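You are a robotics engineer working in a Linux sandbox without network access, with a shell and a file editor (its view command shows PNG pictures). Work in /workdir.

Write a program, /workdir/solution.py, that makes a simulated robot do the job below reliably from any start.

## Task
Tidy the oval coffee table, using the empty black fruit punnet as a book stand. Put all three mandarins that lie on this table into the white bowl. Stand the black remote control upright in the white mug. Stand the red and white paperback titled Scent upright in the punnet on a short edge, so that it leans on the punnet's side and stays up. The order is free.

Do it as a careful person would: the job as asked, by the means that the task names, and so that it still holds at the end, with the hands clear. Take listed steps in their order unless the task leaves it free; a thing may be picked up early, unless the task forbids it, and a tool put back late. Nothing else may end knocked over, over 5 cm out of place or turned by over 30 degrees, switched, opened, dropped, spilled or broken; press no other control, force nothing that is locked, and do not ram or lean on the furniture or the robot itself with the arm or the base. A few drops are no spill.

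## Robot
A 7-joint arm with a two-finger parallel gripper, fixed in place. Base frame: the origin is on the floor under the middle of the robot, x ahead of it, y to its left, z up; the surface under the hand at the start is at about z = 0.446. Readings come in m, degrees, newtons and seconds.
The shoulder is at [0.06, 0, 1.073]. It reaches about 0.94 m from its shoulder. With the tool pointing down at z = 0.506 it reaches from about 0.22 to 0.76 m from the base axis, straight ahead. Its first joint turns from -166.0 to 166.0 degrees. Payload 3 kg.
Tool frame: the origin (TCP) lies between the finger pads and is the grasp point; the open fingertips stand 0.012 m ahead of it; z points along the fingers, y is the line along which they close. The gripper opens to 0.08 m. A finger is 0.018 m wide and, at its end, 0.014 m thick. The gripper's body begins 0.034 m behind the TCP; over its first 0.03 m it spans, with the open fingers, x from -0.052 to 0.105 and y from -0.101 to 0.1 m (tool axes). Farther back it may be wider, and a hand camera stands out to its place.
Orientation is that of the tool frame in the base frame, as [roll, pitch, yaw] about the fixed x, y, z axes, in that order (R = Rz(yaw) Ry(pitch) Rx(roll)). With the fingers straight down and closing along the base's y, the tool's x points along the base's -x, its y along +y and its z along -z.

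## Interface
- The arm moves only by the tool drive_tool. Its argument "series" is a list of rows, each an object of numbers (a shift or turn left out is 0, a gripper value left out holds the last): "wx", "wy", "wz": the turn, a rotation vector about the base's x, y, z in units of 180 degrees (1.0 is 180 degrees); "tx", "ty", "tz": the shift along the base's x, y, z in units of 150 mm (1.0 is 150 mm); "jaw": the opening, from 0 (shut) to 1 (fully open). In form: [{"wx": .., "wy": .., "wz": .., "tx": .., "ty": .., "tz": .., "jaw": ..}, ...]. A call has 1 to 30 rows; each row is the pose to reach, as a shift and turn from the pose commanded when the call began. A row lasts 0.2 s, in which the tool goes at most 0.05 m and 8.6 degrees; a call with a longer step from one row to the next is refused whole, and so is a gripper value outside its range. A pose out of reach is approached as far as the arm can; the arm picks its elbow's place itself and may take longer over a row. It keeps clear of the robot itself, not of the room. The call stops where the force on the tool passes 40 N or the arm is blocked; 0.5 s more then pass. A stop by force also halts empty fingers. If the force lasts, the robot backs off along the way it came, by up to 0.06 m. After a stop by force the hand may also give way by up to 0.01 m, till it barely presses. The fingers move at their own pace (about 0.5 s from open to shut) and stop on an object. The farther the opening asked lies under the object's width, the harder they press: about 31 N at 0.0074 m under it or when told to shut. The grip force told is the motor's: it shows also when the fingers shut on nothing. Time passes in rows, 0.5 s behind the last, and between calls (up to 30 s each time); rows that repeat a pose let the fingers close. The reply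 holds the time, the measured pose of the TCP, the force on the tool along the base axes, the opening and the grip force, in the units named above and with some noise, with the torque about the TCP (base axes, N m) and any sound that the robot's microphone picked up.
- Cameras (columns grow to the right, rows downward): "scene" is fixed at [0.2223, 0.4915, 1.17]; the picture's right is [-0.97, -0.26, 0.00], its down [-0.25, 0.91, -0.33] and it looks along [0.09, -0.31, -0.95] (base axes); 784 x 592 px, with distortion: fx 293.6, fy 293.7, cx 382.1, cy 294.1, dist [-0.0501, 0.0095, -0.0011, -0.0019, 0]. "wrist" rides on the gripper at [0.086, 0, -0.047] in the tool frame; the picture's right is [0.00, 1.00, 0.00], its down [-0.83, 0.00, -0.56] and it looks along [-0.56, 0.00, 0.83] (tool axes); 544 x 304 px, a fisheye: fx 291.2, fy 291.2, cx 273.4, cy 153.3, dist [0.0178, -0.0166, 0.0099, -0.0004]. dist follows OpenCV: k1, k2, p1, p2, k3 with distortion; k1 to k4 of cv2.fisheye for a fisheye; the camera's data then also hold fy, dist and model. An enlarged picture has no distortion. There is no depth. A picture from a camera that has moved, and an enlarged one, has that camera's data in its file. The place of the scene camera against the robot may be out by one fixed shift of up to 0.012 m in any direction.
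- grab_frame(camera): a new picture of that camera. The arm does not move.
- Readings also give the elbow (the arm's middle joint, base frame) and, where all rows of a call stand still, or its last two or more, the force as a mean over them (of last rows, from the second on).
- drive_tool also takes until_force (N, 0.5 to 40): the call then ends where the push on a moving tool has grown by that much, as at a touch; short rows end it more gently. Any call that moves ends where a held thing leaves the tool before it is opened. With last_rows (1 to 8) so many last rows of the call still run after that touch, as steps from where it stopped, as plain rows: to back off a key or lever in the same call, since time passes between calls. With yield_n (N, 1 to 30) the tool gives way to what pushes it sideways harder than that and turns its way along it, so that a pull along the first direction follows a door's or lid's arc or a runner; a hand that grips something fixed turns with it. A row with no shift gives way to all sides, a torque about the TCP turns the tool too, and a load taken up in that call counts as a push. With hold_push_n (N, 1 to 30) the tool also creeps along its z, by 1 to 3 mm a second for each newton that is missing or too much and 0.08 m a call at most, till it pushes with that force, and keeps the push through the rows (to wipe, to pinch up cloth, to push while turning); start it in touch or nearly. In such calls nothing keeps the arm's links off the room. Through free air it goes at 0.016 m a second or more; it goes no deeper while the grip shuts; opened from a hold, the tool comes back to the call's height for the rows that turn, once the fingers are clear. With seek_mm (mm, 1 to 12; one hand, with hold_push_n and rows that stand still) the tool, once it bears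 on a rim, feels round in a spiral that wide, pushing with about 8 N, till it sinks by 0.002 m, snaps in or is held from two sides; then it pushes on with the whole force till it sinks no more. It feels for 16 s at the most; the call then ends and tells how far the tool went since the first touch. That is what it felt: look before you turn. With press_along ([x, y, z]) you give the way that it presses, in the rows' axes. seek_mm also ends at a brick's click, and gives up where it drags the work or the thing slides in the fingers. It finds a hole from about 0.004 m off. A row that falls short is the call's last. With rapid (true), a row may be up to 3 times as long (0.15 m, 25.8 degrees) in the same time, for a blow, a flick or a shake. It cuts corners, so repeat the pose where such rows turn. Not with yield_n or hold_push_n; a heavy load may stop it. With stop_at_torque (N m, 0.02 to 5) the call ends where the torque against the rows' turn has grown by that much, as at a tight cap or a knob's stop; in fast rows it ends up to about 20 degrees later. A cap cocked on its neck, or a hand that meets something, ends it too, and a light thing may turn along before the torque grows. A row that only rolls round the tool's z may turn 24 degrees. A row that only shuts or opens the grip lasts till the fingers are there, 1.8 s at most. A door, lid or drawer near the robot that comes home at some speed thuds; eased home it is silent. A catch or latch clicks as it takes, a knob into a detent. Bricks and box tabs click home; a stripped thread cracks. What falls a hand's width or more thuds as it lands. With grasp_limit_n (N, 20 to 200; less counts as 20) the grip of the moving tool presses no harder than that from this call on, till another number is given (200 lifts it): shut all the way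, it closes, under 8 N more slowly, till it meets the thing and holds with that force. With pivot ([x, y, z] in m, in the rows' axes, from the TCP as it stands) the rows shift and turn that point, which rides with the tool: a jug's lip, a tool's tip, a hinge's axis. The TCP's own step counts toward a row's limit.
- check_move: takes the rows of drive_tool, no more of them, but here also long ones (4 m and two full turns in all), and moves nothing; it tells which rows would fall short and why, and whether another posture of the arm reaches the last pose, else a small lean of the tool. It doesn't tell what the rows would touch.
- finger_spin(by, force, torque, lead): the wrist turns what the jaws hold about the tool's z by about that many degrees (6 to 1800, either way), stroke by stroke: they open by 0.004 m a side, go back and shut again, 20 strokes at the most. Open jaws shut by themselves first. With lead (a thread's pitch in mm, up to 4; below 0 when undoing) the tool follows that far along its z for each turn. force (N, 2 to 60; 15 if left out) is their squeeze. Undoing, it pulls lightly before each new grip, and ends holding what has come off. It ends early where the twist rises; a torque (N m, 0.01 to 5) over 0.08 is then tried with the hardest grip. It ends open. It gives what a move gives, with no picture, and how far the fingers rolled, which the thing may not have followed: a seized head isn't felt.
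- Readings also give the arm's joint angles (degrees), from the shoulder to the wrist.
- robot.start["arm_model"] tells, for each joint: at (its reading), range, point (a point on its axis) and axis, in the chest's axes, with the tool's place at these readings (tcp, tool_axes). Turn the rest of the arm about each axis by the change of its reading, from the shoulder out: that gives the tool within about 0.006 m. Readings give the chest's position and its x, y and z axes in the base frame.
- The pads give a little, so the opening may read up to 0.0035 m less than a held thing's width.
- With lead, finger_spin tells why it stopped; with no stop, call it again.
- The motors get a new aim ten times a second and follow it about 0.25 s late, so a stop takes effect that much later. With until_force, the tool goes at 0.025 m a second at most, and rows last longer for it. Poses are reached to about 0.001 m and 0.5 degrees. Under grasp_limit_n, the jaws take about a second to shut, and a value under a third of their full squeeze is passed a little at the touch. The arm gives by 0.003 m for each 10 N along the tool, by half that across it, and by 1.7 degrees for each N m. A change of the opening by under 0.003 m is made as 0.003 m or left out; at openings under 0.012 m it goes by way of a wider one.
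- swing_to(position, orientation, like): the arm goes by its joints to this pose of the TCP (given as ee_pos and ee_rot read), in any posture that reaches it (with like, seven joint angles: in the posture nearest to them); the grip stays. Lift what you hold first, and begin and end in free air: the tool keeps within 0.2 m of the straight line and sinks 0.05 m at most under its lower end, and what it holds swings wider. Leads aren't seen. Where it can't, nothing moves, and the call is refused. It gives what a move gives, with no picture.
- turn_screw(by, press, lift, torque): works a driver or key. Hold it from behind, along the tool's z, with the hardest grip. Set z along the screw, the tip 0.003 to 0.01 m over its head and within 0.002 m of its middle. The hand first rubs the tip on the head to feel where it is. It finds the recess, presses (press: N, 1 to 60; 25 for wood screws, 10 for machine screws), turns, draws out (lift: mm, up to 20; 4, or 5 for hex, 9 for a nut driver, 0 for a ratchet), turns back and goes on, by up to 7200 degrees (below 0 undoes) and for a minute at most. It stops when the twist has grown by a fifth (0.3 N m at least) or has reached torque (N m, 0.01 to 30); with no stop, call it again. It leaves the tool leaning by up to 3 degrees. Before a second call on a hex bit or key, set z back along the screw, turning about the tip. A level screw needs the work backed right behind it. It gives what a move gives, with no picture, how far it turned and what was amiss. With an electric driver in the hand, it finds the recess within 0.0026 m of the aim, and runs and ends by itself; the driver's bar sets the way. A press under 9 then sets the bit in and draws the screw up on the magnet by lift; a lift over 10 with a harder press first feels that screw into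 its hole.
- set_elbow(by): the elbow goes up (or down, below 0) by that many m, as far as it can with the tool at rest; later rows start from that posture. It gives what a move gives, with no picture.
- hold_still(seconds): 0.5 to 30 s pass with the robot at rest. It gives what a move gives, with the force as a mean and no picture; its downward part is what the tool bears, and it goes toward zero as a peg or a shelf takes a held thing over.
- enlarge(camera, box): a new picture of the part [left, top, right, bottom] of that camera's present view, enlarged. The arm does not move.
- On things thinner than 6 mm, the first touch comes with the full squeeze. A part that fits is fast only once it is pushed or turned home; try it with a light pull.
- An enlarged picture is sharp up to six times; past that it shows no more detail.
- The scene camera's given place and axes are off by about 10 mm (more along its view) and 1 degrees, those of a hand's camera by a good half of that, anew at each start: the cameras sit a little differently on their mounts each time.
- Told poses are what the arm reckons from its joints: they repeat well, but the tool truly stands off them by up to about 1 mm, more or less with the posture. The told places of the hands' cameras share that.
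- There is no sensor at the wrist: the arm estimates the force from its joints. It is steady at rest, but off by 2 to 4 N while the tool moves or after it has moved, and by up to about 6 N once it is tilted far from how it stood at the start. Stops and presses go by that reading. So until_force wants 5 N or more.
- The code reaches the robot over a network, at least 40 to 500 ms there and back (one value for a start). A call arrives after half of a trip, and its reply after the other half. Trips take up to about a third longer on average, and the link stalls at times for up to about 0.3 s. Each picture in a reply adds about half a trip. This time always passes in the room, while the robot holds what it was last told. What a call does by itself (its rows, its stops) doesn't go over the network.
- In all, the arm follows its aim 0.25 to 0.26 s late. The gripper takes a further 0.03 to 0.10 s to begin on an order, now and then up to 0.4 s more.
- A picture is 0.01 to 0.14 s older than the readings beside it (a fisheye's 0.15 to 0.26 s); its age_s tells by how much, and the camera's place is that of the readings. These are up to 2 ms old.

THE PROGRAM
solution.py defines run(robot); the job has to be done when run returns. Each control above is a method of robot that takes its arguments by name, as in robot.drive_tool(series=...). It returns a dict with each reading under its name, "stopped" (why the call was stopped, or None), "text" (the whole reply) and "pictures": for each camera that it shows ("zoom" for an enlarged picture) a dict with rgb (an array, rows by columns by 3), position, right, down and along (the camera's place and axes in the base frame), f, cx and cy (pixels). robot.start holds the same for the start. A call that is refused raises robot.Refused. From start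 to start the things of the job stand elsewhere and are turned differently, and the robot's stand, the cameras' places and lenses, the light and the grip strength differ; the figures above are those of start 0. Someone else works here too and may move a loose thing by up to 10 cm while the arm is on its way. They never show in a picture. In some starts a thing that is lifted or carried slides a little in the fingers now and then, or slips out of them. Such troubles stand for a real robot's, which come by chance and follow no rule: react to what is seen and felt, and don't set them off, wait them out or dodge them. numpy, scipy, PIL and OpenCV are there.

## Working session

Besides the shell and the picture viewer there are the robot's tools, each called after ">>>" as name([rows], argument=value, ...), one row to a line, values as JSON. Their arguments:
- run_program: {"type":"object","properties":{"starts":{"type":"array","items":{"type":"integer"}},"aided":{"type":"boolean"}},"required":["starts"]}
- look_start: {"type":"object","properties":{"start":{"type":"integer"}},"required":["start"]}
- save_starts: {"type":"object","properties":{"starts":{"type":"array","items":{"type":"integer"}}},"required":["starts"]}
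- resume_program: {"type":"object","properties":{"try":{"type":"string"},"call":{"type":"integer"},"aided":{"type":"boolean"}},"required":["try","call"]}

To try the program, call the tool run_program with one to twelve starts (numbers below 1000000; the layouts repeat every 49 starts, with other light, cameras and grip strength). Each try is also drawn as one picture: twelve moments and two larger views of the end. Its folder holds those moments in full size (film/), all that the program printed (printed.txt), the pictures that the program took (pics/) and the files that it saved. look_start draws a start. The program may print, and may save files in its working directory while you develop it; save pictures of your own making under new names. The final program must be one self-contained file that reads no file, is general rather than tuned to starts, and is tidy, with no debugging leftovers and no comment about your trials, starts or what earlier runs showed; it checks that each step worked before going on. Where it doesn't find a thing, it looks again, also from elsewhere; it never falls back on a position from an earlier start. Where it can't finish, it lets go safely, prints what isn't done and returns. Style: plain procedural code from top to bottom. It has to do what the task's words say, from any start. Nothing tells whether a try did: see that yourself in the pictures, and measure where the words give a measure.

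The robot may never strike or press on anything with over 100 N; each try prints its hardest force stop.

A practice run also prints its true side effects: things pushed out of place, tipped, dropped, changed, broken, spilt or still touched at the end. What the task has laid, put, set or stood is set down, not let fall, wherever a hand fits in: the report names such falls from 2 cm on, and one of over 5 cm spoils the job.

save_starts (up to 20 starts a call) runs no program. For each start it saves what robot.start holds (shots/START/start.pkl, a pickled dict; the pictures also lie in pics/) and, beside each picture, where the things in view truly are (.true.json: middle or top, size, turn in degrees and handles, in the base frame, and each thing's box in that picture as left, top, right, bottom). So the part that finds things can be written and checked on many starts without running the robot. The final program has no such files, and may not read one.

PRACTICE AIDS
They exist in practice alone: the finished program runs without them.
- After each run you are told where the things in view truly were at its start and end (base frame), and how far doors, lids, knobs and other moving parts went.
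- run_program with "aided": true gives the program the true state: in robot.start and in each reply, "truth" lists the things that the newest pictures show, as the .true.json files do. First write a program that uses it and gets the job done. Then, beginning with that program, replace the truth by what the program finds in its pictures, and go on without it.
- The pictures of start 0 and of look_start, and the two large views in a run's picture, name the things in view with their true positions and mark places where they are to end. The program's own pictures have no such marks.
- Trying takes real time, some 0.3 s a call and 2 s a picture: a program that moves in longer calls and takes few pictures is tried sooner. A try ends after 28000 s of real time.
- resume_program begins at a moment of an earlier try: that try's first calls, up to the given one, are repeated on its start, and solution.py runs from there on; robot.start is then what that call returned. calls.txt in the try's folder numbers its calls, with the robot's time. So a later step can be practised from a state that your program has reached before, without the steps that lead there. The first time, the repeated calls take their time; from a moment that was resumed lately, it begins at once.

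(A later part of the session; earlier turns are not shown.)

```bash
cd /workdir && wc -l src/*.py && cat src/00_head.py src/01_shapes.py src/10_arm.py
```

```text
   46 src/00_head.py
   29 src/01_shapes.py
  118 src/10_arm.py
  150 src/20_plan.py
  110 src/30_move.py
  160 src/40_see.py
  251 src/50_find.py
  633 src/60_handle.py
   56 src/70_run.py
 1553 total
from itertools import combinations, product

import cv2
import numpy as np
from scipy.optimize import least_squares
from scipy.sparse.csgraph import dijkstra
from scipy.spatial.transform import Rotation

UP = np.array([0.0, 0.0, 1.0])
ROUND = np.radians(np.arange(0, 360, 2.5))
BALL = np.array([(np.cos(2.4 * i) * np.sqrt(1 - z * z), np.sin(2.4 * i) * np.sqrt(1 - z * z), z)
                 for i, z in enumerate(np.linspace(-1, 1, 400))])
LEVER = 0.3                 # m, weighs a turn against a shift
WIDEST = 0.08
LONGEST_SWING = 1.0
JOINT_MARGINS = [(4, -4), (4, -1.5), (4, -4), (28, -4), (8, -8), (4, -4), (6, -6)]     # degrees
LEAST_ROOM = 0.015
SEEDS = np.array([(0, 55, 0, 110, 0, 15, 0)] + [np.array(seed) * (side, 1, side, 1, side, 1, 1) for side in (-1, 1) for seed in
                  ((-15, 60, 20, 110, 80, 40, 0), (15, 60, -20, 110, 80, 40, 0), (-20, 70, 25, 110, 140, 40, 0))], float)
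GUARD = 8                   # N, ends a careful move
TOUCH = 5.5                 # N, ends a move that feels for a surface

MANDARIN = 0.0215           # radius
BOWL_SEAT = (0.0, 0.017, 0.022, 0.031, 0.034), (0.026, 0.027, 0.033, 0.051, 0.059)      # a mandarin's middle: offset, height
BOWL_INSIDE = (0.005, 0.008, 0.021, 0.042, 0.056), (0.0, 0.028, 0.04, 0.0505, 0.054)    # height, radius
BOWL_RIM, MUG_RIM, PUNNET_RIM = 0.056, 0.092, 0.088
MUG_FLOOR, PUNNET_FLOOR, CAKE_BOX = 0.008, 0.004, 0.042
HALF = dict(remote=np.array([0.0825, 0.022, 0.0085]), book=np.array([0.0935, 0.064, 0.008]))
REMOTE_WIDTH = 2 * HALF["remote"][1]
BITE = 0.018                # how far inside the book's edges the fingers hold it
BOOK_FOOT = 0.033           # from the punnet's middle line, where the book is let down
BOOK_SLIDE = 0.009          # from there its foot goes right up to the wall, for a flatter book slides down
BOOK_LEAN = np.radians(8.5)
BLOCKS = {                  # offset along the thing, half sides, rounding, bottom, top
    "mandarin": [(0, 0, 0, 0.022, 0, 0.043)],
    "bowl": [(0, 0, 0, 0.06, 0, BOWL_RIM)],
    "mug": [(0, 0, 0, 0.038, 0, MUG_RIM), (0.05, 0.013, 0, 0.007, 0, 0.082)],
    "remote": [(0, 0.0825, 0.022, 0, 0, 0.019)],
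    "book": [(0, 0.0935, 0.064, 0, 0, 0.016)],
    "punnet": [(0, 0.0675, 0.0375, 0.025, 0, PUNNET_RIM)],
    "box": [(0, 0.148, 0.093, 0, 0, CAKE_BOX)],
    "bottle": [(0, 0, 0, 0.042, 0, 0.24), (0, 0, 0, 0.025, 0, 0.32)],
    "vase": [(0, 0, 0, 0.06, 0, 0.21)],
    "tulips": [(0, 0, 0, 0.1, 0.19, 0.26), (0, 0, 0, 0.15, 0.26, 0.435)],
    "upright remote": [(0, 0, 0, 0.058, MUG_RIM, 0.18)],
    "upright book": [(0, 0.07, 0.04, 0, 0, 0.195)]}
ORANGE, RED, WHITE, GREY, DARK, TEAL = (9, -3, -1), (6, -6, 0), (-1, 2, 1.5), (-4, 2, 1), (-1.5, -1.5, 0), (-3, 2, 1)
CONTRASTS = np.array([(1, 2, 0), (0, -2, 0.5), (0, 0, -0.5)])       # from log RGB to brightness and two hues
SHAPES = {                  # for each part: tint, offset along the thing, half sides, rings round these (height, width)
    "mandarin": [(ORANGE, 0, 0, 0, [(0.021 - 0.022 * np.cos(angle), 0.023 * np.sin(angle)) for angle in ROUND[12:61:6]])],
    "bowl": [(WHITE, 0, 0, 0, [(0.054, 0.0605)])],
    "mug": [(WHITE, 0, 0, 0, [(0.091, 0.0405)])],
    "handle": [(WHITE, 0.055, 0.012, 0.005, [(0.075, 0)])],
    "remote": [(GREY, 0, 0.0735, 0.013, [(0.006, 0.007), (0.014, 0.007)])],
    "book": [(RED, 0.034, 0.0585, 0.0625, [(0.016, 0)]), (WHITE, -0.0585, 0.034, 0.0625, [(0.016, 0)])],
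    "punnet": [(DARK, 0, 0.06, 0.0305, [(0.086, 0.03)])],
    "box": [(TEAL, 0, 0.148, 0.093, [(0.015, 0), (CAKE_BOX, 0)])],
    "bottle": [(DARK, 0, 0, 0, [(0, 0.038), (0.17, 0.038), (0.25, 0.016), (0.31, 0.015)]), (DARK, 0, 0, 0, [(0.003, 0.038)])],
    "vase": [(TEAL, 0, 0, 0, [(0, 0.052), (0.15, 0.055)]), (TEAL, 0, 0, 0, [(0.003, 0.052)])],
    "tulips": [(RED, 0, 0, 0, [(0.15, 0.055), (0.3, 0.13), (0.41, 0.14)])],
    "upright remote": [(DARK, 0, 0, 0, [(MUG_RIM, 0.02), (0.17, 0.02)])],
    "upright book": [(WHITE, 0, 0.0625, 0.0075, [(0.188, 0)])]}
STANDS_IN = {"mandarin": ["bowl"], "punnet": ["box"], "upright book": ["punnet", "box"]}
ONCE = range(0, 360, 360)
SEARCH = {                  # step, yaws to try, least likeness
    "mandarin": (0.006, ONCE, 0.48), "bowl": (0.01, ONCE, 0.5), "mug": (0.006, ONCE, 0.45),
    "handle": (0.003, range(0, 360, 8), 0), "remote": (0.012, range(0, 180, 10), 0.3), "book": (0.018, range(0, 360, 12), 0.4),
    "punnet": (0.018, range(0, 180, 12), 0.5), "box": (0.02, range(0, 180, 10), 0.2), "bottle": (0.012, ONCE, 0.2),
    "vase": (0.016, ONCE, 0.1), "upright book": (0.007, range(0, 180, 6), 0.45)}
STANDING = ("punnet", "box", "bowl", "mug", "bottle", "vase", "tulips")
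TABLE_HEIGHT, TABLE_HALF, TALLEST = 0.446, np.array([0.585, 0.29]), 0.45
OVERVIEWS = [               # sets of viewpoints: along and across the table, the camera's turn and lean
    [(0.12, 0.025, 0, 8), (-0.12, 0.025, 0, 8), (-0.35, 0.025, 0, 12)],
    [(-0.1, 0.0, -70, 8), (0.05, 0.0, 70, 8), (0.36, 0.025, 0, 28)],
    [(0.2, 0.15, 0, 0), (0.0, -0.1, 0, 8), (-0.25, 0.15, 0, 0)]]


# ---------------------------------------------------------------- geometry

def unit(angle):
    """Level unit vectors at these headings."""
    return np.stack([np.cos(angle), np.sin(angle), np.zeros_like(angle, float)], -1)


def heading(vector):
    return np.arctan2(vector[1], vector[0])


def wrap(angle):
    return (angle + np.pi) % (2 * np.pi) - np.pi


def turn(vector):
    return Rotation.from_rotvec(vector).as_matrix()


def turn_vector(matrix):
    return Rotation.from_matrix(matrix).as_rotvec()


def tool_axes(facing, tilt=0.0, toward=0.0):
    """Fingers down with the camera looking along `facing`, then swung by `tilt` to point `toward`."""
    return turn(-unit(toward + np.pi / 2) * tilt) @ turn(UP * facing) @ np.diag([-1.0, 1.0, -1.0])


def joined(pose, inner):
    """A pose given in the frame of another, told in the frame that this one is given in."""
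    return pose[0] + pose[1] @ inner[0], pose[1] @ inner[1]


def raised(pose, by):
    return pose[0] + UP * by, pose[1]


def backed(pose, by):
    return pose[0] - pose[1][:, 2] * by, pose[1]


def swung(pose, hinge, vector):
    """The pose, turned about a line through the hinge."""
    return joined((hinge, turn(vector)), (pose[0] - hinge, pose[1]))


def between(a, b, share):
    """The pose at that share of the straight way from pose a to pose b."""
    return a[0] + (b[0] - a[0]) * share, turn(turn_vector(b[1] @ a[1].T) * share) @ a[1]


def steps_along(poses, step, angle):
    """Poses along the legs between these, no farther apart than step and angle; the first is left out."""
    out = []
    for a, b in zip(poses, poses[1:]):
        count = max(np.linalg.norm(b[0] - a[0]) / step, np.linalg.norm(turn_vector(b[1] @ a[1].T)) / angle, 1)
        count = int(np.ceil(count - 1e-6))
        out += [between(a, b, (i + 1) / count) + tuple(b[2:]) for i in range(count)]
    return out


# ---------------------------------------------------------------- model of the arm

def build_arm(start):
    """The kinematic chain, with balls that cover the links, from the robot's own description."""
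    told = start["arm_model"]
    chest, chest_axes = np.array(start["chest position"]), np.array(start["chest axes"])
    points = np.array(told["point"]) @ chest_axes + chest
    axes = np.array(told["axis"]) @ chest_axes
    axes /= np.linalg.norm(axes, axis=1, keepdims=True)
    elbow, wrist, flange = points[3], points[4], points[6]
    knuckle = flange + axes[6] * ((wrist - flange) @ axes[6])
    balls = [(3, elbow + axes[3] * side, 0.065) for side in (-0.05, 0.05)]
    balls += [(4, wrist - axes[4] * back, 0.062) for back in (0.0, 0.22, 0.3, 0.38)]
    balls += [(4, wrist - axes[4] * back + axes[5] * side, radius) for back, side, radius in
              ((0.0, 0.07, 0.06), (0.08, 0.08, 0.04), (0.15, 0.06, 0.05))]
    balls += [(5, knuckle + axes[6] * ahead, 0.05) for ahead in (-0.04, 0.01, 0.06)]
    limits = np.radians(np.array(told["range"]) + JOINT_MARGINS)
    return dict(points=points, axes=axes, at=np.radians(told["at"]), range=limits,
                tcp=np.array(start["ee_pos"]), tool=Rotation.from_euler("xyz", start["ee_rot"], True).as_matrix(),
                balls=balls, shoulder=points[0])


def forward(arm, joints):
    """For rows of joint angles: TCP, tool axes, Jacobian and the motion (turn, shift) of every link."""
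    count = len(joints)
    rot, shift = np.tile(np.eye(3), (count, 1, 1)), np.zeros((count, 3))
    links, axes, points = [], [], []
    for axis, point, angle in zip(arm["axes"], arm["points"], (joints - arm["at"]).T):
        axes.append(rot @ axis)
        points.append(rot @ point + shift)
        rot = rot @ turn(angle[:, None] * axis)
        shift = points[-1] - rot @ point
        links.append((rot, shift))
    tcp = rot @ arm["tcp"] + shift
    axes, points = np.stack(axes, 1), np.stack(points, 1)
    jacobian = np.concatenate([np.cross(axes, tcp[:, None] - points), axes * LEVER], 2).transpose(0, 2, 1)
    return tcp, rot @ arm["tool"], jacobian, links


def inverse(arm, joints, place, axes, rounds):
    """Joint angles near the given ones that reach these poses, and the error that is left in each."""
    low, high = arm["range"].T
    for left in range(rounds, -1, -1):
        tcp, tool, jacobian, _ = forward(arm, joints)
        error = np.concatenate([place - tcp, turn_vector(axes @ tool.transpose(0, 2, 1)) * LEVER], 1)
        size = np.linalg.norm(error, axis=1)
        if not left or size.max() < 2e-4:
            return joints, size
        damping = (2e-5 + 0.05 * size ** 2)[:, None, None] * np.eye(6)
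        for _ in range(2):      # the second pass leaves out the joints that the first drives against a limit
            across = jacobian.transpose(0, 2, 1)
            step = (across @ np.linalg.solve(jacobian @ across + damping, error[..., None]))[..., 0]
            jacobian = jacobian * ~((joints <= low) & (step < 0) | (joints >= high) & (step > 0))[:, None]
        step /= np.maximum(1, np.abs(step).max(1, keepdims=True) / 0.5)
        joints = np.clip(joints + step, low, high)
```

```bash
cd /workdir && cat src/20_plan.py src/30_move.py
```

```text
# ---------------------------------------------------------------- clearance and planning

def block(place, low, high, radius=0.0, half=(0.0, 0.0), yaw=0.0):
    """An upright obstacle: a rectangle with these half sides, grown by the radius, between two heights."""
    return place[0], place[1], yaw, half[0], half[1], radius, low, high


STAND = [block((-0.022, 0.04), 0.69, 0.745, half=(0.19, 0.178)), block((0, 0), 0.0, 0.7, half=(0.085, 0.085)),
         block((-0.17, 0.165), 0.74, 2.0, 0.03), block((0.04, 0), 0.74, 1.15, 0.1)]
HAND = np.array([(x, y, z, 0.02) for x, z in ((0, -0.054), (-0.012, -0.078), (0.012, -0.078))
                 for y in np.linspace(-0.083, 0.083, 7)]
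                + [(x, y, -0.042, 0.008) for x in (-0.014, 0.014) for y in np.linspace(-0.092, 0.092, 9)]
                + [(0.09, 0, -0.058, 0.025), (0.06, 0, -0.085, 0.015), (-0.04, 0, -0.066, 0.013),
                   (-0.06, 0, -0.125, 0.045), (0, 0, -0.125, 0.046)])
NOTHING = np.zeros((0, 4))


def hand_balls(opening, load=NOTHING):
    """Balls (x, y, z, radius in the tool frame) that cover the hand, its fingers and what they hold."""
    fingers = [(0, side * (opening / 2 + out), z, radius) for side in (-1, 1)
               for out, z, radius in ((0.006, 0.004, 0.009), (0.009, -0.012, 0.011), (0.014, -0.027, 0.013))]
    return np.vstack([HAND, fingers, load])


def lowest_tip(pose, opening):
    """The height of the fingertips' lowest corner."""
    return pose[0][2] + pose[1][2, 2] * 0.012 - np.abs(pose[1][2, :2]) @ (0.009, opening / 2 + 0.014)


def beyond_edge(table, points):
    """How far these points lie outside the table's outline, seen from above."""
    local = (points[..., :2] - table["place"][:2]) @ turn(UP * table["yaw"])[:2, :2] / table["half"]
    size = np.linalg.norm(local, axis=-1) + 1e-9
    edge = np.interp(np.arctan2(local[..., 1], local[..., 0]), ROUND, table["bulge"], period=2 * np.pi)
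    return (size - edge) * size / (np.linalg.norm(local / table["half"], axis=-1) + 1e-9)


def edge_points(table):
    """Points on the table's outline, and the outward heading at each."""
    points = (unit(ROUND) * np.append(table["half"], 0) * table["bulge"][:, None]) @ turn(UP * table["yaw"]).T
    return table["place"] + points, heading((np.roll(points, -2, 0) - np.roll(points, 2, 0)).T) - np.pi / 2


def obstacles(job, *but):
    """Blocks for all that stands on the table, but for the named things."""
    return [block(place + unit(yaw) * ahead, place[2] + low, place[2] + high, radius, half, yaw)
            for name, (place, yaw) in job["things"].items() if name not in but
            for ahead, *half, radius, low, high in BLOCKS[name.rstrip(" 0123456789")]]


def gaps(points, radii, blocks, table=None):
    """The least gap between each row of balls and the blocks and table."""
    pairs = [(beyond_edge(table, points), points[..., 2] - table["place"][2])] if table else []
    for x, y, yaw, half_x, half_y, radius, low, high in blocks:
        over = np.abs((points[..., :2] - (x, y)) @ turn(UP * yaw)[:2, :2]) - (half_x, half_y)
        level = np.hypot(*np.moveaxis(np.maximum(over, 0), -1, 0)) + np.minimum(over.max(-1), 0) - radius
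        pairs.append((level, np.maximum(low - points[..., 2], points[..., 2] - high)))
    least = np.ones(points.shape[:-2])
    for level, height in pairs:
        gap = np.hypot(np.maximum(level, 0), np.maximum(height, 0)) + np.minimum(np.maximum(level, height), 0)
        least = np.minimum(least, (gap - radii).min(-1))
    return least


def carried(place, axes, balls):
    return place[..., None, :] + balls[:, :3] @ np.swapaxes(axes, -1, -2)


def arm_gap(arm, joints, blocks, table):
    """The least gap between the arm's links and the room, the stand or the hand."""
    tcp, tool, _, links = forward(arm, joints)
    points = np.stack([links[link][0] @ place + links[link][1] for link, place, _ in arm["balls"]], 1)
    radii = np.array([radius for _, _, radius in arm["balls"]])
    forearm = np.array([link == 4 for link, _, _ in arm["balls"]])
    hand = carried(tcp, tool, HAND[[0, 6, 14, 20, -5, -2]])
    folded = np.linalg.norm(hand[:, :, None] - points[:, None, forearm], axis=-1) - radii[forearm]
    return np.minimum(np.minimum(gaps(points, radii, blocks + STAND, table), folded.min((1, 2))),
                      gaps(carried(tcp, tool, HAND), HAND[:, 3], STAND))


def joint_slack(arm, joints):
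    """How far the tightest joint is from its limit."""
    return np.minimum(joints - arm["range"][:, 0], arm["range"][:, 1] - joints).min(-1)


def postures(arm, place, axes):
    """Postures for each pose, one for each seed: joints, the error that is left, and the pose's number."""
    owner = np.repeat(np.arange(len(place)), len(SEEDS))
    joints = np.tile(np.radians(SEEDS), (len(place), 1))
    place, axes = place[owner], axes[owner]
    joints[:, 0] += np.arctan2(*(place - 0.15 * axes[:, :, 2] - arm["shoulder"]).T[[1, 0]])
    loose = dict(arm, range=np.vstack([arm["range"][:6], (-9, 9)]))
    middle, half = arm["range"].mean(1), np.ptp(arm["range"], axis=1) / 2
    joints[:, 6] += turn_vector(forward(arm, joints)[1].transpose(0, 2, 1) @ axes)[:, 2]
    for _ in range(5):
        joints = inverse(loose, joints, place, axes, 3)[0]
        joints[:, 6] = middle[6] + wrap(joints[:, 6] - middle[6])
        tight = np.maximum(np.abs(joints - middle) - half + 0.4, 0)
        joints = joints - np.sign(joints - middle) * tight * 0.8
    return inverse(arm, joints, place, axes, 25) + (owner,)


def choose(job, options, balls, blocks, tightest=0.004, from_here=False):
    """The best of several straight-legged ways for the tool, each given as (cost, poses, note).

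    The ways have equally many poses. The result holds the note, the poses and the posture at each
    pose; it is None if no way is in reach and clear."""
    if not options:
        return None
    cost = np.array([option[0] for option in options], float)
    place = np.array([[pose[0] for pose in option[1]] for option in options])
    axes = np.array([[pose[1] for pose in option[1]] for option in options])
    gap = np.minimum(gaps(carried(place, axes, balls), balls[:, 3], blocks),
                     gaps(carried(place, axes, HAND), HAND[:, 3], [], job["table"])).min(1)
    cost += 60 * np.maximum(0.025 - gap, 0)
    for missed in job["missed"]:
        cost += np.exp(-25 * np.linalg.norm(place - missed[0], axis=2) - 2 * np.linalg.norm(axes - missed[1], axis=(2, 3))).max(1)
    order = [i for i in np.argsort(cost) if gap[i] > tightest]
    best = None
    for first in range(0, len(order), 150):
        some = np.array(order[first:first + 150])
        if best and best["cost"] < cost[some[0]] + 0.5:
            break
        if from_here:
            owner = np.arange(len(some))
            joints, error = inverse(job["arm"], np.tile(job["joints"], (len(some), 1)), place[some, 0], axes[some, 0], 10)
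        else:
            joints, error, owner = postures(job["arm"], place[some, 0], axes[some, 0])
        owner, track = some[owner], joints[:, None]
        slack, room = np.full(len(owner), 9.0), np.full(len(owner), 9.0)
        for k in range(place.shape[1]):
            if k and len(owner):
                joints, error = inverse(job["arm"], track[:, -1], place[owner, k], axes[owner, k], 10)
                error += np.abs(joints - track[:, -1]).max(1) > 0.9
                track = np.concatenate([track, joints[:, None]], 1)
            if len(owner):
                slack = np.minimum(slack, joint_slack(job["arm"], joints))
                room = np.minimum(room, arm_gap(job["arm"], joints, blocks, job["table"]))
                keep = (error < 0.001) & (room > LEAST_ROOM)
                owner, track, slack, room = owner[keep], track[keep], slack[keep], room[keep]
        if len(owner):
            total = (cost[owner] + 5 * np.maximum(0.2 - slack, 0) + 25 * np.maximum(0.06 - room, 0)
                     + 0.12 * np.linalg.norm(track[:, 0] - job["joints"], axis=1))
            i = np.argmin(total)
            if not best or total[i] < best["cost"]:
                best = dict(cost=total[i], poses=options[owner[i]][1], note=options[owner[i]][2], joints=track[i],
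                            slack=slack[i], room=room[i], gap=gap[owner[i]])
    return best


# ---------------------------------------------------------------- moving

def note_reply(job, reply, aim=None):
    """Keep the readings, and the pose that the next rows will count from. True if the tool got to its aim."""
    job["reply"] = reply
    job["joints"] = np.radians(reply["joint angles"])
    job["pose"] = np.array(reply["ee_pos"]), Rotation.from_euler("xyz", reply["ee_rot"], True).as_matrix()
    job["opening"] = reply["opening"]
    arrived = aim and not reply["stopped"] and np.linalg.norm(aim[0] - job["pose"][0]) < 0.008
    job["aim"] = aim[:2] if arrived else job["pose"]
    return arrived


def drive(job, poses, speed=0.15, **options):
    """Move the tool straight through these poses (place, axes and maybe an opening). False if it ends short."""
    steps = steps_along([job["aim"]] + list(poses), speed * 0.2, min(np.radians(8), speed))
    for first in range(0, len(steps), 30):
        rows = []
        for step in steps[first:first + 30]:
            shift = (step[0] - job["aim"][0]) / 0.15
            swing = turn_vector(step[1] @ job["aim"][1].T) / np.pi
            rows.append(dict(zip(("tx", "ty", "tz", "wx", "wy", "wz", "jaw"),
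                                 map(float, [*shift, *swing, *np.clip(np.array(step[2:]) / WIDEST, 0, 1)]))))
        if not note_reply(job, job["robot"].drive_tool(series=rows, **options), step):
            job["missed"].append(step[:2])
            return False
    return True


def set_jaws(job, opening, force=None):
    limit = dict(grasp_limit_n=force) if force else {}
    row = dict(jaw=float(np.clip(opening / WIDEST, 0, 1)))
    note_reply(job, job["robot"].drive_tool(series=[row, row], **limit), job["aim"])


def posture_gap(job, joints, balls, blocks):
    tcp, tool = forward(job["arm"], joints)[:2]
    hand = gaps(carried(tcp, tool, balls), balls[:, 3], blocks + STAND, job["table"])
    return np.minimum(hand, arm_gap(job["arm"], joints, blocks, job["table"]) + 0.01), tcp


def find_way(job, goal, balls, blocks, least_gap, samples):
    """Postures that lead from the present one to the goal, with a gap all along the straight swings between."""
    arm, ends = job["arm"], np.array([job["joints"], goal])
    end_gap, end_place = posture_gap(job, ends, balls, blocks)
    chance = np.random.default_rng(int(job["reply"]["time"]))
    higher = nodes = np.vstack([ends, ends.mean(0)])
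    for _ in range(6):
        tcp, tool = forward(arm, higher)[:2]
        inward = (arm["shoulder"] - tcp) * np.maximum(np.linalg.norm(arm["shoulder"] - tcp, axis=1) - 0.75, 0)[:, None]
        higher = inverse(arm, higher, tcp + UP * 0.06 + 0.3 * inward, tool, 5)[0]
        nodes = np.vstack([nodes, higher])
    mixed = nodes[chance.integers(len(nodes), size=(2, samples))]
    mixed = mixed[0] + chance.random((samples, 7)) * (mixed[1] - mixed[0]) + chance.normal(0, 0.2, (samples, 7))
    nodes = np.vstack([nodes, mixed])
    gap, place = posture_gap(job, nodes, balls, blocks)
    keep = (np.arange(len(nodes)) < 2) | (gap > 0.02) & (joint_slack(arm, nodes) > 0)
    nodes, place = nodes[keep], place[keep]
    length = np.linalg.norm((nodes[:, None] - nodes) * (1, 1, 1, 1, 0.5, 0.5, 0.3), axis=2)
    length += 3 * np.linalg.norm(place[:, None] - place, axis=2) + 0.1
    passed = set()
    for _ in range(4 * samples):
        before = dijkstra(length, indices=0, return_predecessors=True)[1]
        if before[1] < 0:
            return None
        way = [1]
        while way[0]:
            way.insert(0, before[way[0]])
        for a, b in zip(way, way[1:]):
            if (a, b) not in passed:
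                count = int(np.abs(nodes[a] - nodes[b]).max() / 0.04) + 3
                gap, tcp = posture_gap(job, np.linspace(nodes[a], nodes[b], count), balls, blocks)
                allowed = end_gap - 0.004 + 0.12 * np.linalg.norm(tcp[:, None] - end_place, axis=2)
                if (gap < np.minimum(allowed.min(1), least_gap)).any():
                    length[a, b] = length[b, a] = 0
                    break
                passed.add((a, b))
        else:
            return nodes[way]
    return None


def travel(job, goal, blocks, load=NOTHING):
    """Swing the arm through free air to this posture. False if there is no way or it was stopped."""
    balls = hand_balls(job["opening"], load)
    for _ in range(3):
        for least_gap, samples in ((0.035, 90), (0.022, 200)):
            way = find_way(job, goal, balls, blocks, least_gap, samples)
            if way is not None:
                break
        else:
            return False
        stops = [joints for a, b in zip(way, way[1:])
                 for joints in np.linspace(a, b, int(np.abs(b - a).max() / LONGEST_SWING) + 2)[1:]]
        for joints, place, axes in zip(stops, *forward(job["arm"], np.array(stops))[:2]):
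            try:
                reply = job["robot"].swing_to(position=place.tolist(), like=np.degrees(joints).tolist(),
                                              orientation=Rotation.from_matrix(axes).as_euler("xyz", True).tolist())
            except job["robot"].Refused as refusal:
                print("A swing was refused:", refusal)
                return False
            if not note_reply(job, reply, (place, axes)):
                return False
            if np.abs(job["joints"] - joints).max() > 0.3:
                break
        else:
            return True
    return False
```

```bash
cd /workdir && cat src/40_see.py src/50_find.py
```

```text
# ---------------------------------------------------------------- pictures

def make_view(job, picture, load):
    """A picture of the hand camera as log colours without distortion, with a mask of what the hand and its load leave clear."""
    place, tool = job["pose"]
    axes = np.array([picture["right"], picture["down"], picture["along"]]).T
    image = np.log(np.asarray(picture["rgb"], np.float32) + 16)
    size = np.array(image.shape[1::-1]) + 280
    bent = np.array([[picture["f"], 0, picture["cx"]], [0, picture["fy"], picture["cy"]], [0, 0, 1]])
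    lens = np.column_stack([bent[:, :2], (*size / 2, 1)])
    maps = cv2.fisheye.initUndistortRectifyMap(bent, np.array(picture["dist"]), np.eye(3), lens, size.tolist(), cv2.CV_32FC1)
    view = dict(image=cv2.remap(image, *maps, cv2.INTER_CUBIC, borderMode=cv2.BORDER_REPLICATE),
                clear=cv2.remap(np.ones(image.shape[:2], np.uint8), *maps, cv2.INTER_NEAREST),
                lens=lens, pose=job["pose"], mount=((picture["position"] - place) @ tool, tool.T @ axes))
    for balls in np.split(hand_balls(job["opening"], load)[len(HAND):], (3, 6)):
        if len(balls):
            hide(job, view, carried(place, tool, np.vstack([ball[:3] + BALL * (ball[3] + 0.004) for ball in balls])))
    return view


def camera(job, view):
    """The true pose of the view's camera."""
    slip = job["camera slip"]
    return joined(view["pose"], (view["mount"][0] + slip[:3], turn(slip[3:]) @ view["mount"][1]))


def pixels(job, view, points):
    eye, axes = camera(job, view)
    rays = np.float32(points - eye) @ np.float32(axes @ view["lens"].T)
    return rays[..., :2] / np.maximum(rays[..., 2:], 0.002)


def hide(job, view, points):
    cv2.fillConvexPoly(view["clear"], cv2.convexHull(np.int32(np.round(pixels(job, view, points)))), 0)


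def colours(job, view, points):
    """The view's colours at rows of points, and whether it sees them."""
    spots = pixels(job, view, points)
    return cv2.remap(view["image"], spots, None, cv2.INTER_LINEAR), cv2.remap(view["clear"], spots, None, cv2.INTER_NEAREST) > 0


def blur(image, width):
    return cv2.GaussianBlur(np.float32(image), (0, 0), width)


def level_grid(middle, yaw, half, step):
    along, across = (np.arange(-size, size, step) for size in half)
    return middle + along[None, :, None] * unit(yaw) + across[:, None, None] * unit(yaw + np.pi / 2)


def calibrate(job, views):
    """Find how the hand camera truly sits on its mount, from points that several views share."""
    marks = []
    for view in views:
        grey = view["image"].mean(2)
        grey = np.uint8(128 + 120 * np.tanh(4 * (grey - blur(grey, 10))))
        finder = cv2.SIFT_create(2500, contrastThreshold=0.02, enable_precise_upscale=True)
        spots, looks = finder.detectAndCompute(grey, cv2.erode(view["clear"], np.ones((11, 11))))
        rays = np.array([(*spot.pt, 1) for spot in spots]) @ (view["mount"][1] @ np.linalg.inv(view["lens"])).T
        marks.append((rays / np.linalg.norm(rays, axis=1, keepdims=True), looks))
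    pairs = [((i, *marks[i][0][best.queryIdx]), (j, *marks[j][0][best.trainIdx])) for i, j in combinations(range(len(views)), 2)
             for best, second in cv2.BFMatcher().knnMatch(marks[i][1], marks[j][1], k=2) if best.distance < 0.75 * second.distance]
    number, rays = np.int32(pairs)[..., 0].T, np.transpose(pairs, (1, 0, 2))[..., 1:]
    tools = np.array([view["pose"][1] for view in views])[number]
    eyes = np.array([joined(view["pose"], view["mount"])[0] for view in views])[number]

    def misses(slip):
        """By what angle each pair of rays misses each other, and how far ahead."""
        first, second = np.einsum("...ij,...j->...i", tools, rays @ turn(slip[3:]).T)
        base, normal = np.diff(eyes + tools @ slip[:3], axis=0)[0], np.cross(first, second)
        square = (normal ** 2).sum(1) + 1e-12
        ahead = (np.cross(base, (second, first)) * normal).sum(2) / square
        return (base * normal).sum(1) / np.sqrt(square) / np.hypot(*ahead), ahead.min(0)

    def errors(slip, scale):
        angles = misses(slip)[0][sound] / scale
        return np.append(np.sign(angles) * np.sqrt(np.log1p(angles ** 2)), slip / 0.003)

    slip = np.zeros(6)
    angle, ahead = misses(slip)
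    sound = (np.abs(angle) < 0.03) & (ahead > 0.15) & (ahead < 2)
    for scale in (0.005, 0.001):
        slip = least_squares(errors, slip, args=(scale,)).x
    job["camera slip"] = slip


# ---------------------------------------------------------------- finding the table

def agreement(job, views, grid):
    """How well the views agree on the fine pattern at each point of a grid, and how many pairs of them see it."""
    patterns, count = [], 0
    for view in views:
        colour, seen = colours(job, view, grid)
        seen = cv2.erode(np.uint8(seen), np.ones((7, 7)))
        fine = blur(colour.mean(2), 0.6) - blur(colour.mean(2), 2)
        patterns.append(fine / np.sqrt(blur(fine ** 2, 3) + 1e-5) * seen)
        count = count + np.float32(seen)
    return np.sum(patterns, 0) ** 2 - np.square(patterns).sum(0), count * (count - 1)


def level_height(job, views, grid, reach, step):
    """The height near the grid's at which the views agree best."""
    shifts = np.arange(-reach, reach + step / 2, step)
    return grid[0, 0, 2] + shifts[np.argmax([agreement(job, views, grid + UP * shift)[0].sum() for shift in shifts])]


def table_votes(job, views, grid):
    """How much each point of a grid looks like the table's top: the views agree on it, and it has that part's colour."""
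    agreed, pairs = agreement(job, views, grid)
    agreed = np.clip(2.5 * blur(agreed, 3) / (blur(pairs, 3) + 1), 0, 1)
    alike = shown = 0
    for view in views:
        colour, seen = colours(job, view, grid)
        sure = seen & (blur(agreed, 4) > 0.7 * blur(agreed, 4).max())
        if sure.any():
            distance = np.linalg.norm((blur(colour, 2) - np.median(colour[sure], 0)) @ CONTRASTS * (0.4, 1, 1), axis=2)
            alike, shown = alike + seen / (1 + (distance / 0.16) ** 2), shown + seen
    return agreed + alike / (shown + 0.3)


def fit_table(job, views, middle):
    """The table: its oval, put round the part near this place that looks like its top."""
    facing = outward(job, middle)
    grid = level_grid(middle, facing, (0.7, 1.1), 0.004)
    grid[..., 2] = level_height(job, views, grid, 0.028, 0.004)
    votes = blur(table_votes(job, views, grid), 2)[::3, ::3]
    around = level_grid(np.zeros(3), facing, (0.708, 0.708), 0.012)
    tables = [dict(place=np.zeros(3), yaw=facing - angle, half=TABLE_HALF, bulge=np.ones(len(ROUND))) for angle in ROUND[:72]]
    ovals = [beyond_edge(table, around) < 0 for table in tables]
    scores = np.array([cv2.filter2D(votes, -1, oval - 0.9 * blur(oval, 4), borderType=cv2.BORDER_CONSTANT) for oval in ovals])
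    best, row, column = np.unravel_index(np.argmax(scores), scores.shape)
    place, yaw = grid[3 * row, 3 * column].copy(), tables[best]["yaw"]
    place[2] = level_height(job, views, level_grid(place, yaw, 0.7 * TABLE_HALF, 0.003), 0.006, 0.0005)
    return dict(tables[best], place=place, yaw=yaw + np.pi * (np.sin(outward(job, place) - yaw) < 0))


def trace_edge(job, views):
    """Fit the table's outline to the smooth line along which the views show the colour to change."""
    table = job["table"]
    oval = (unit(np.linspace(0, 2 * np.pi, 5 * len(ROUND), endpoint=False)) * np.append(table["half"], 0)) @ turn(UP * table["yaw"]).T
    bulges = 1 + np.arange(-0.07, 0.07, 0.001)[:, None] / np.linalg.norm(oval, axis=1)
    total = shown = 0
    for view in views:
        colour, seen = colours(job, view, table["place"] + oval * bulges[..., None])
        step = np.linalg.norm(cv2.blur(colour[4:] - colour[:-4], (7, 1)) @ CONTRASTS, axis=2)
        total, shown = total + step / (step + 0.2) * (seen[4:] & seen[:-4]), shown + (seen[4:] & seen[:-4])
    gains = np.tile(((total + 0.2) / (shown + 1))[:, ::5].T, (3, 1))
    bend = 0.012 * np.subtract.outer(range(len(total)), range(len(total))) ** 2
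    best, links = gains[0], []
    for gain in gains[1:]:
        links.append(np.argmax(best - bend, 1))
        best = gain + np.max(best - bend, 1)
    path = [np.argmax(best)]
    for link in links[::-1]:
        path.insert(0, link[path[0]])
    path = np.convolve(path, np.array([1, 2, 3, 2, 1]) / 9, "same")[len(ROUND):2 * len(ROUND)]
    table["bulge"] = 1 + (0.001 * (path + 2) - 0.07) / np.linalg.norm(oval[::5], axis=1)


# ---------------------------------------------------------------- finding the things

def kind(name):
    return name.rstrip(" 0123456789")


def outline(part, yaw, count):
    """Points round the core of a part, the outward direction at each, and the heights and widths of its rings."""
    _, ahead, *half, rings = part
    heights, radii = np.transpose(rings)
    around = unit((np.arange(count) + 0.5) * 2 * np.pi / count)
    around *= (np.append(half, 0) + radii.max() + 1e-4) / np.abs(around).max(1, keepdims=True)
    core = np.clip(around, -np.append(half, 0), np.append(half, 0))
    return (core + (ahead, 0, 0)) @ turn(UP * yaw).T, unit(heading((around - core).T) + yaw), heights, radii


def silhouette(part, places, yaw, eye, count):
    """For each place, points on the part's contour as the eye sees it, and the outward directions there."""
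    core, normals, heights, radii = outline(part, yaw, count)
    if np.ptp(heights) > 0.12:      # of a tall part, the two sides
        levels = np.linspace(heights[0], heights[-1], count)
        normals = unit(heading((places - eye).T)[:, None] + np.pi * (np.arange(count) + 0.5))
        return places[:, None] + UP * levels[:, None] + normals * np.interp(levels, heights, radii)[:, None], normals
    reach = (places - eye) @ normals.T + (core * normals).sum(1)
    ring = np.argmax((reach[..., None] + radii) / (eye[2] - places[:, 2, None, None] - heights), -1)[..., None]
    return places[:, None] + core + normals * radii[ring] + UP * heights[ring], normals


def likeness(job, views, name, places, yaw, width):
    """How clearly, from -1 to 1, the views show this thing's colours to end within that width of its contour."""
    parts, count = SHAPES[kind(name)], 16 if len(places) > 500 else 48
    total = shown = 0
    for view, part in product(views, parts):
        points, normals = silhouette(part, places, yaw, camera(job, view)[0], count)
        (inner, seen), (outer, also) = (colours(job, view, points + normals * side) for side in (-width, width))
        total = total + (np.tanh((inner - outer) @ np.float32(part[0])) * (seen & also)).sum(1)
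        shown = shown + (seen & also).sum(1)
    return total / np.sqrt((shown + 1) * count * len(parts) * len(views))


def refine(job, views, name, place, yaw, step, span, levels=(0,)):
    """How clearly the thing shows where it fits the views best near this place and yaw, and where that is."""
    moves = np.array(list(product(np.linspace(-1.5, 1.5, 7), np.linspace(-1.5, 1.5, 7), levels)))
    while step > 0.001:
        places, yaws = place + moves * step, np.unique(yaw + span * np.linspace(-1, 1, 7))
        scores = np.array([likeness(job, views, name, places, yaw, max(0.6 * step, 0.002)) for yaw in yaws])
        weights = np.exp(60 * (scores - scores.max()))
        place, yaw = np.average(places, 0, weights.sum(0)), np.average(yaws, 0, weights.sum(1))
        step, span = step / 2, span / 2
    return scores.max(), place, yaw


def search(job, views, name, middle, reach):
    """The best fit of a thing on the table within that reach of the middle."""
    step, yaws, _ = SEARCH[kind(name)]
    places = level_grid(middle, 0.0, (reach, reach), step).reshape(-1, 3)
    places = places[beyond_edge(job["table"], places) < max(beyond_edge(job["table"], middle) + 0.06, 0.015)]
    in_bowl = np.zeros(len(places), bool)
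    if kind(name) == "mandarin" and "bowl" in job["things"]:
        offsets = np.linalg.norm((places - job["things"]["bowl"][0])[:, :2], axis=1)
        in_bowl = offsets < 0.04
        places[in_bowl, 2] += np.interp(offsets[in_bowl], *BOWL_SEAT) - MANDARIN
    scores = np.array([likeness(job, views, name, places, yaw, 0.8 * step) for yaw in np.radians(yaws)])
    fits, top = [], scores.max()
    while not fits or len(fits) < 4 and scores.max() > 0.6 * top:
        i, j = np.unravel_index(np.argmax(scores), scores.shape)
        fits.append(refine(job, views, name, places[j], np.radians(yaws[i]), step, np.radians(yaws.step % 360),
                           range(-2, 3) if in_bowl[j] else (0,)))
        scores[:, np.linalg.norm(places - places[j], axis=1) < 3 * step] = -1
    return max(fits, key=lambda fit: fit[0])


def without_others(job, views, name):
    """These views with the known things masked, but for the named one and what that stands in."""
    views = [dict(view, clear=view["clear"].copy()) for view in views]
    for other, (place, yaw) in job["things"].items():
        for part in SHAPES[kind(other)] * (other not in (name, *STANDS_IN.get(kind(name), ()))):
            core, normals, heights, radii = outline(part, yaw, 48)
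            rings = place + core + normals * (radii[:, None, None] + 0.003) + UP * heights[:, None, None]
            for view, low in product(views, range(len(rings))):
                hide(job, view, np.vstack(rings[low:low + 2]))
    return views


def buttons_end(job, views, place, yaw):
    """The heading of the lying remote's end that has the red key."""
    keys = level_grid(place + UP * 2 * HALF["remote"][2], yaw, HALF["remote"][:2] - 0.008, 0.001)
    redness = sum((colour[..., 0] - colour[..., 1] - np.median(colour[..., 0] - colour[..., 1])) * seen
                  for colour, seen in (colours(job, view, keys) for view in views))
    redness = blur(redness, 2).max(0)
    return yaw + np.pi * (redness[:30].max() > redness[-30:].max())


def mug_is_filled(job, views):
    """Whether something far darker than the mug's rim shows in its opening."""
    opening = job["things"]["mug"][0] + UP * MUG_RIM + unit(ROUND) * np.sqrt(np.linspace(0, 0.039 ** 2, 30))[:, None, None]
    spreads = [np.ptp(np.percentile(colour[seen, 1], (8, 96)))
               for colour, seen in (colours(job, view, opening) for view in views) if seen.mean() > 0.8]
    return bool(spreads) and np.median(spreads) > 0.85


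def find(job, views, name, middle=None, reach=0.62):
    """Note where the views show this thing. False if they don't show it."""
    views = without_others(job, views, name)
    middle = job["table"]["place"] + UP * CAKE_BOX * (name == "punnet") if middle is None else middle
    score, place, yaw = search(job, views, name, middle, reach) if views else (0, None, None)
    if score < SEARCH[kind(name)][2]:
        return False
    if name == "remote":
        yaw = buttons_end(job, views, place, yaw)
    if name == "mug":
        yaw = search(job, views, "handle", place, 0.003)[2]
    if name == "vase":
        job["things"]["tulips"] = place, yaw
    job["things"][name] = place, yaw
    return True


def find_missing(job, views):
    """Look in these views for all things that aren't found yet. True if none is missing then."""
    things = job["things"]
    for name in ("punnet", "box", "book", "bowl", "mug", "bottle", "vase", "remote", "mandarin 1", "mandarin 2", "mandarin 3"):
        if name in things or "upright " + name in things:
            continue
        if name == "remote" and "mug" in things and mug_is_filled(job, without_others(job, views, "mug")):
            things["upright remote"] = things["mug"]
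        elif not find(job, views, name) and name == "book" and "punnet" in things:
            find(job, views, "upright book", things["punnet"][0], 0.11)
    return len(things) == len(STANDING) + 5


# ---------------------------------------------------------------- looking

def take_view(job, load=NOTHING):
    note_reply(job, job["robot"].hold_still(seconds=0.5), job["aim"])
    picture = job["robot"].grab_frame(camera="wrist")["pictures"]["wrist"]
    return make_view(job, picture, load)


def viewpoint(job, target, distance, bearing, lean, axes, aside=0.0):
    """The pose, turned least from these axes, in which the camera looks down on the target, leaning along the bearing."""
    place, mount = job["mount"]
    sight = unit(bearing) * np.sin(lean) - UP * np.cos(lean)
    axes = Rotation.align_vectors(sight, axes @ mount @ (aside, 0, 1))[0].as_matrix() @ axes
    return target - sight * distance - axes @ place, axes


def look_from(job, spots, load=NOTHING):
    """A list with the view from the best of these spots (cost, pose); empty if none is in reach."""
    plan = choose(job, [(cost, [pose], None) for cost, pose in spots], hand_balls(job["opening"], load), obstacles(job), 0.03)
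    return [take_view(job, load)] if plan and travel(job, plan["joints"][0], obstacles(job), load) else []


def look_at(job, name, load):
    """Find a thing anew near its last place: from here, or else from where neither the hand nor its load hides it."""
    (place, yaw), here, view = job["things"][name], job["joints"], take_view(job, load)
    if find(job, [view], name, place, 0.13):
        return True
    part, spots = SHAPES[kind(name)][0], []
    for distance, bearing, lean, aside in product((0.3, 0.4), ROUND[::12], (0.15, 0.35, 0.55), (-0.8, -0.55, 0, 0.55, 0.8)):
        pose = viewpoint(job, place + UP * part[-1][-1][0], distance, bearing, lean, job["pose"][1], aside)
        seen = colours(job, dict(view, pose=pose), silhouette(part, place[None], yaw, pose[0], 24)[0])[1]
        spots.append((np.linalg.norm(turn_vector(pose[1] @ job["pose"][1].T)) + 2 * np.linalg.norm(pose[0] - job["pose"][0])
                      + 1.5 * lean - 6 * seen.mean(), pose))
    return find(job, look_from(job, spots, load), name, place, 0.13) and travel(job, here, obstacles(job), load)


def still_there(job, name, load):
    """Whether the vessel that the load has been lowered into is still round it."""
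    return refine(job, [take_view(job, load)], name, *job["things"][name], 0.003, 0.0)[0] > -1


def overviews(job, table, spots):
    """The views from these viewpoints over the table, beginning at the nearer end."""
    away, views = table["yaw"] + np.pi / 2, []
    here = (job["pose"][0] - table["place"]) @ unit(table["yaw"])
    for along, across, swivel, lean in min(spots, spots[::-1], key=lambda order: abs(order[0][0] - here)):
        target, axes = table["place"] + unit(table["yaw"]) * along + unit(away) * across, tool_axes(away + np.radians(swivel))
        views += look_from(job, [(abs(more) / 8 - 10 * distance, viewpoint(job, target, distance, away, np.radians(lean + more), axes))
                                 for more in (0, 8, 16, -8) for distance in (0.69, 0.62)])
    return views


def survey(job, views=None):
    """Find all things anew, from further viewpoints for as long as one is missing."""
    before, found = job["things"], {}
    if job["opening"] < WIDEST - 0.002:
        set_jaws(job, WIDEST)
    for spots in OVERVIEWS:
        views = views or overviews(job, job["table"], spots)
        complete = find_missing(dict(job, things=found), views)
        job["things"], views = {**before, **found}, None
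        if complete:
            break
    job["things"] = {**{name: before[name] for name in STANDING if name in before}, **found}


def find_table(job):
    """Find the table and the camera's true seat, from above all that may stand on it. Gives the views taken."""
    high = dict(place=UP * (TABLE_HEIGHT + TALLEST), yaw=0.0, half=np.array([2.0, 2.0]), bulge=np.ones(len(ROUND)))
    views = [make_view(job, job["robot"].start["pictures"]["wrist"], NOTHING)]
    job["table"], job["mount"] = high, views[0]["mount"]
    drive(job, [raised(job["aim"], high["place"][2] + 0.08 - job["aim"][0][2])], 0.2)
    ahead, foot = outward(job, job["pose"][0]), job["arm"]["shoulder"] * (1, 1, 0) + UP * TABLE_HEIGHT
    for bearing, facing in ahead + np.radians([(39, 25), (13, 25), (-13, -25), (-39, -25)]):
        views += look_from(job, [(abs(far - 0.56), viewpoint(job, foot + unit(bearing) * far, 0.7, bearing, 0.25, tool_axes(facing)))
                                 for far in (0.5, 0.56, 0.62, 0.7)])
    table = None
    for spots in (OVERVIEWS[1], OVERVIEWS[0], None):
        calibrate(job, views)
        table = fit_table(job, views, foot + unit(ahead) * 0.35)
        views += overviews(job, table, spots) if spots else []
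    job["table"] = table
    return views


def touch_table(job):
    """The table's true height, felt with the fingertips at a free spot; None if there is no such spot."""
    table = job["table"]
    places = [place for place in level_grid(table["place"], table["yaw"], table["half"], 0.04).reshape(-1, 3)
              if beyond_edge(table, place) < -0.05]
    ways = [(np.linalg.norm(place - table["place"]), [(place + UP * height, tool_axes(outward(job, place))) for height in (0.14, 0.035, 0.012)], None)
            for place in places]
    plan = choose(job, ways, hand_balls(0.02), obstacles(job), 0.02)
    set_jaws(job, 0.02)
    if not plan or not travel(job, plan["joints"][0], obstacles(job)) or not drive(job, plan["poses"][:2], 0.1):
        return None
    touched = feel_down(job, raised(plan["poses"][2], 0.008), 0.028)
    height = lowest_tip(job["pose"], 0.02)
    drive(job, plan["poses"][:1])
    return height if touched and abs(height - table["place"][2]) < 0.008 else None


def first_survey(job):
    """Find the table and the things on it. False if that fails."""
    views = find_table(job)
    find_missing(job, views)
    if all(name in job["things"] for name in ("bottle", "vase")):
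        survey(job, views[-3:])
    if not all(name in job["things"] for name in STANDING):
        return False
    trace_edge(job, without_others(job, views, "table"))
    height = touch_table(job)
    if height:
        shift = UP * (height - job["table"]["place"][2])
        job["camera slip"][:3] += shift @ views[-1]["pose"][1]
        job["table"]["place"] = job["table"]["place"] + shift
        job["things"] = {name: (place + shift, yaw) for name, (place, yaw) in job["things"].items()}
    return True
```

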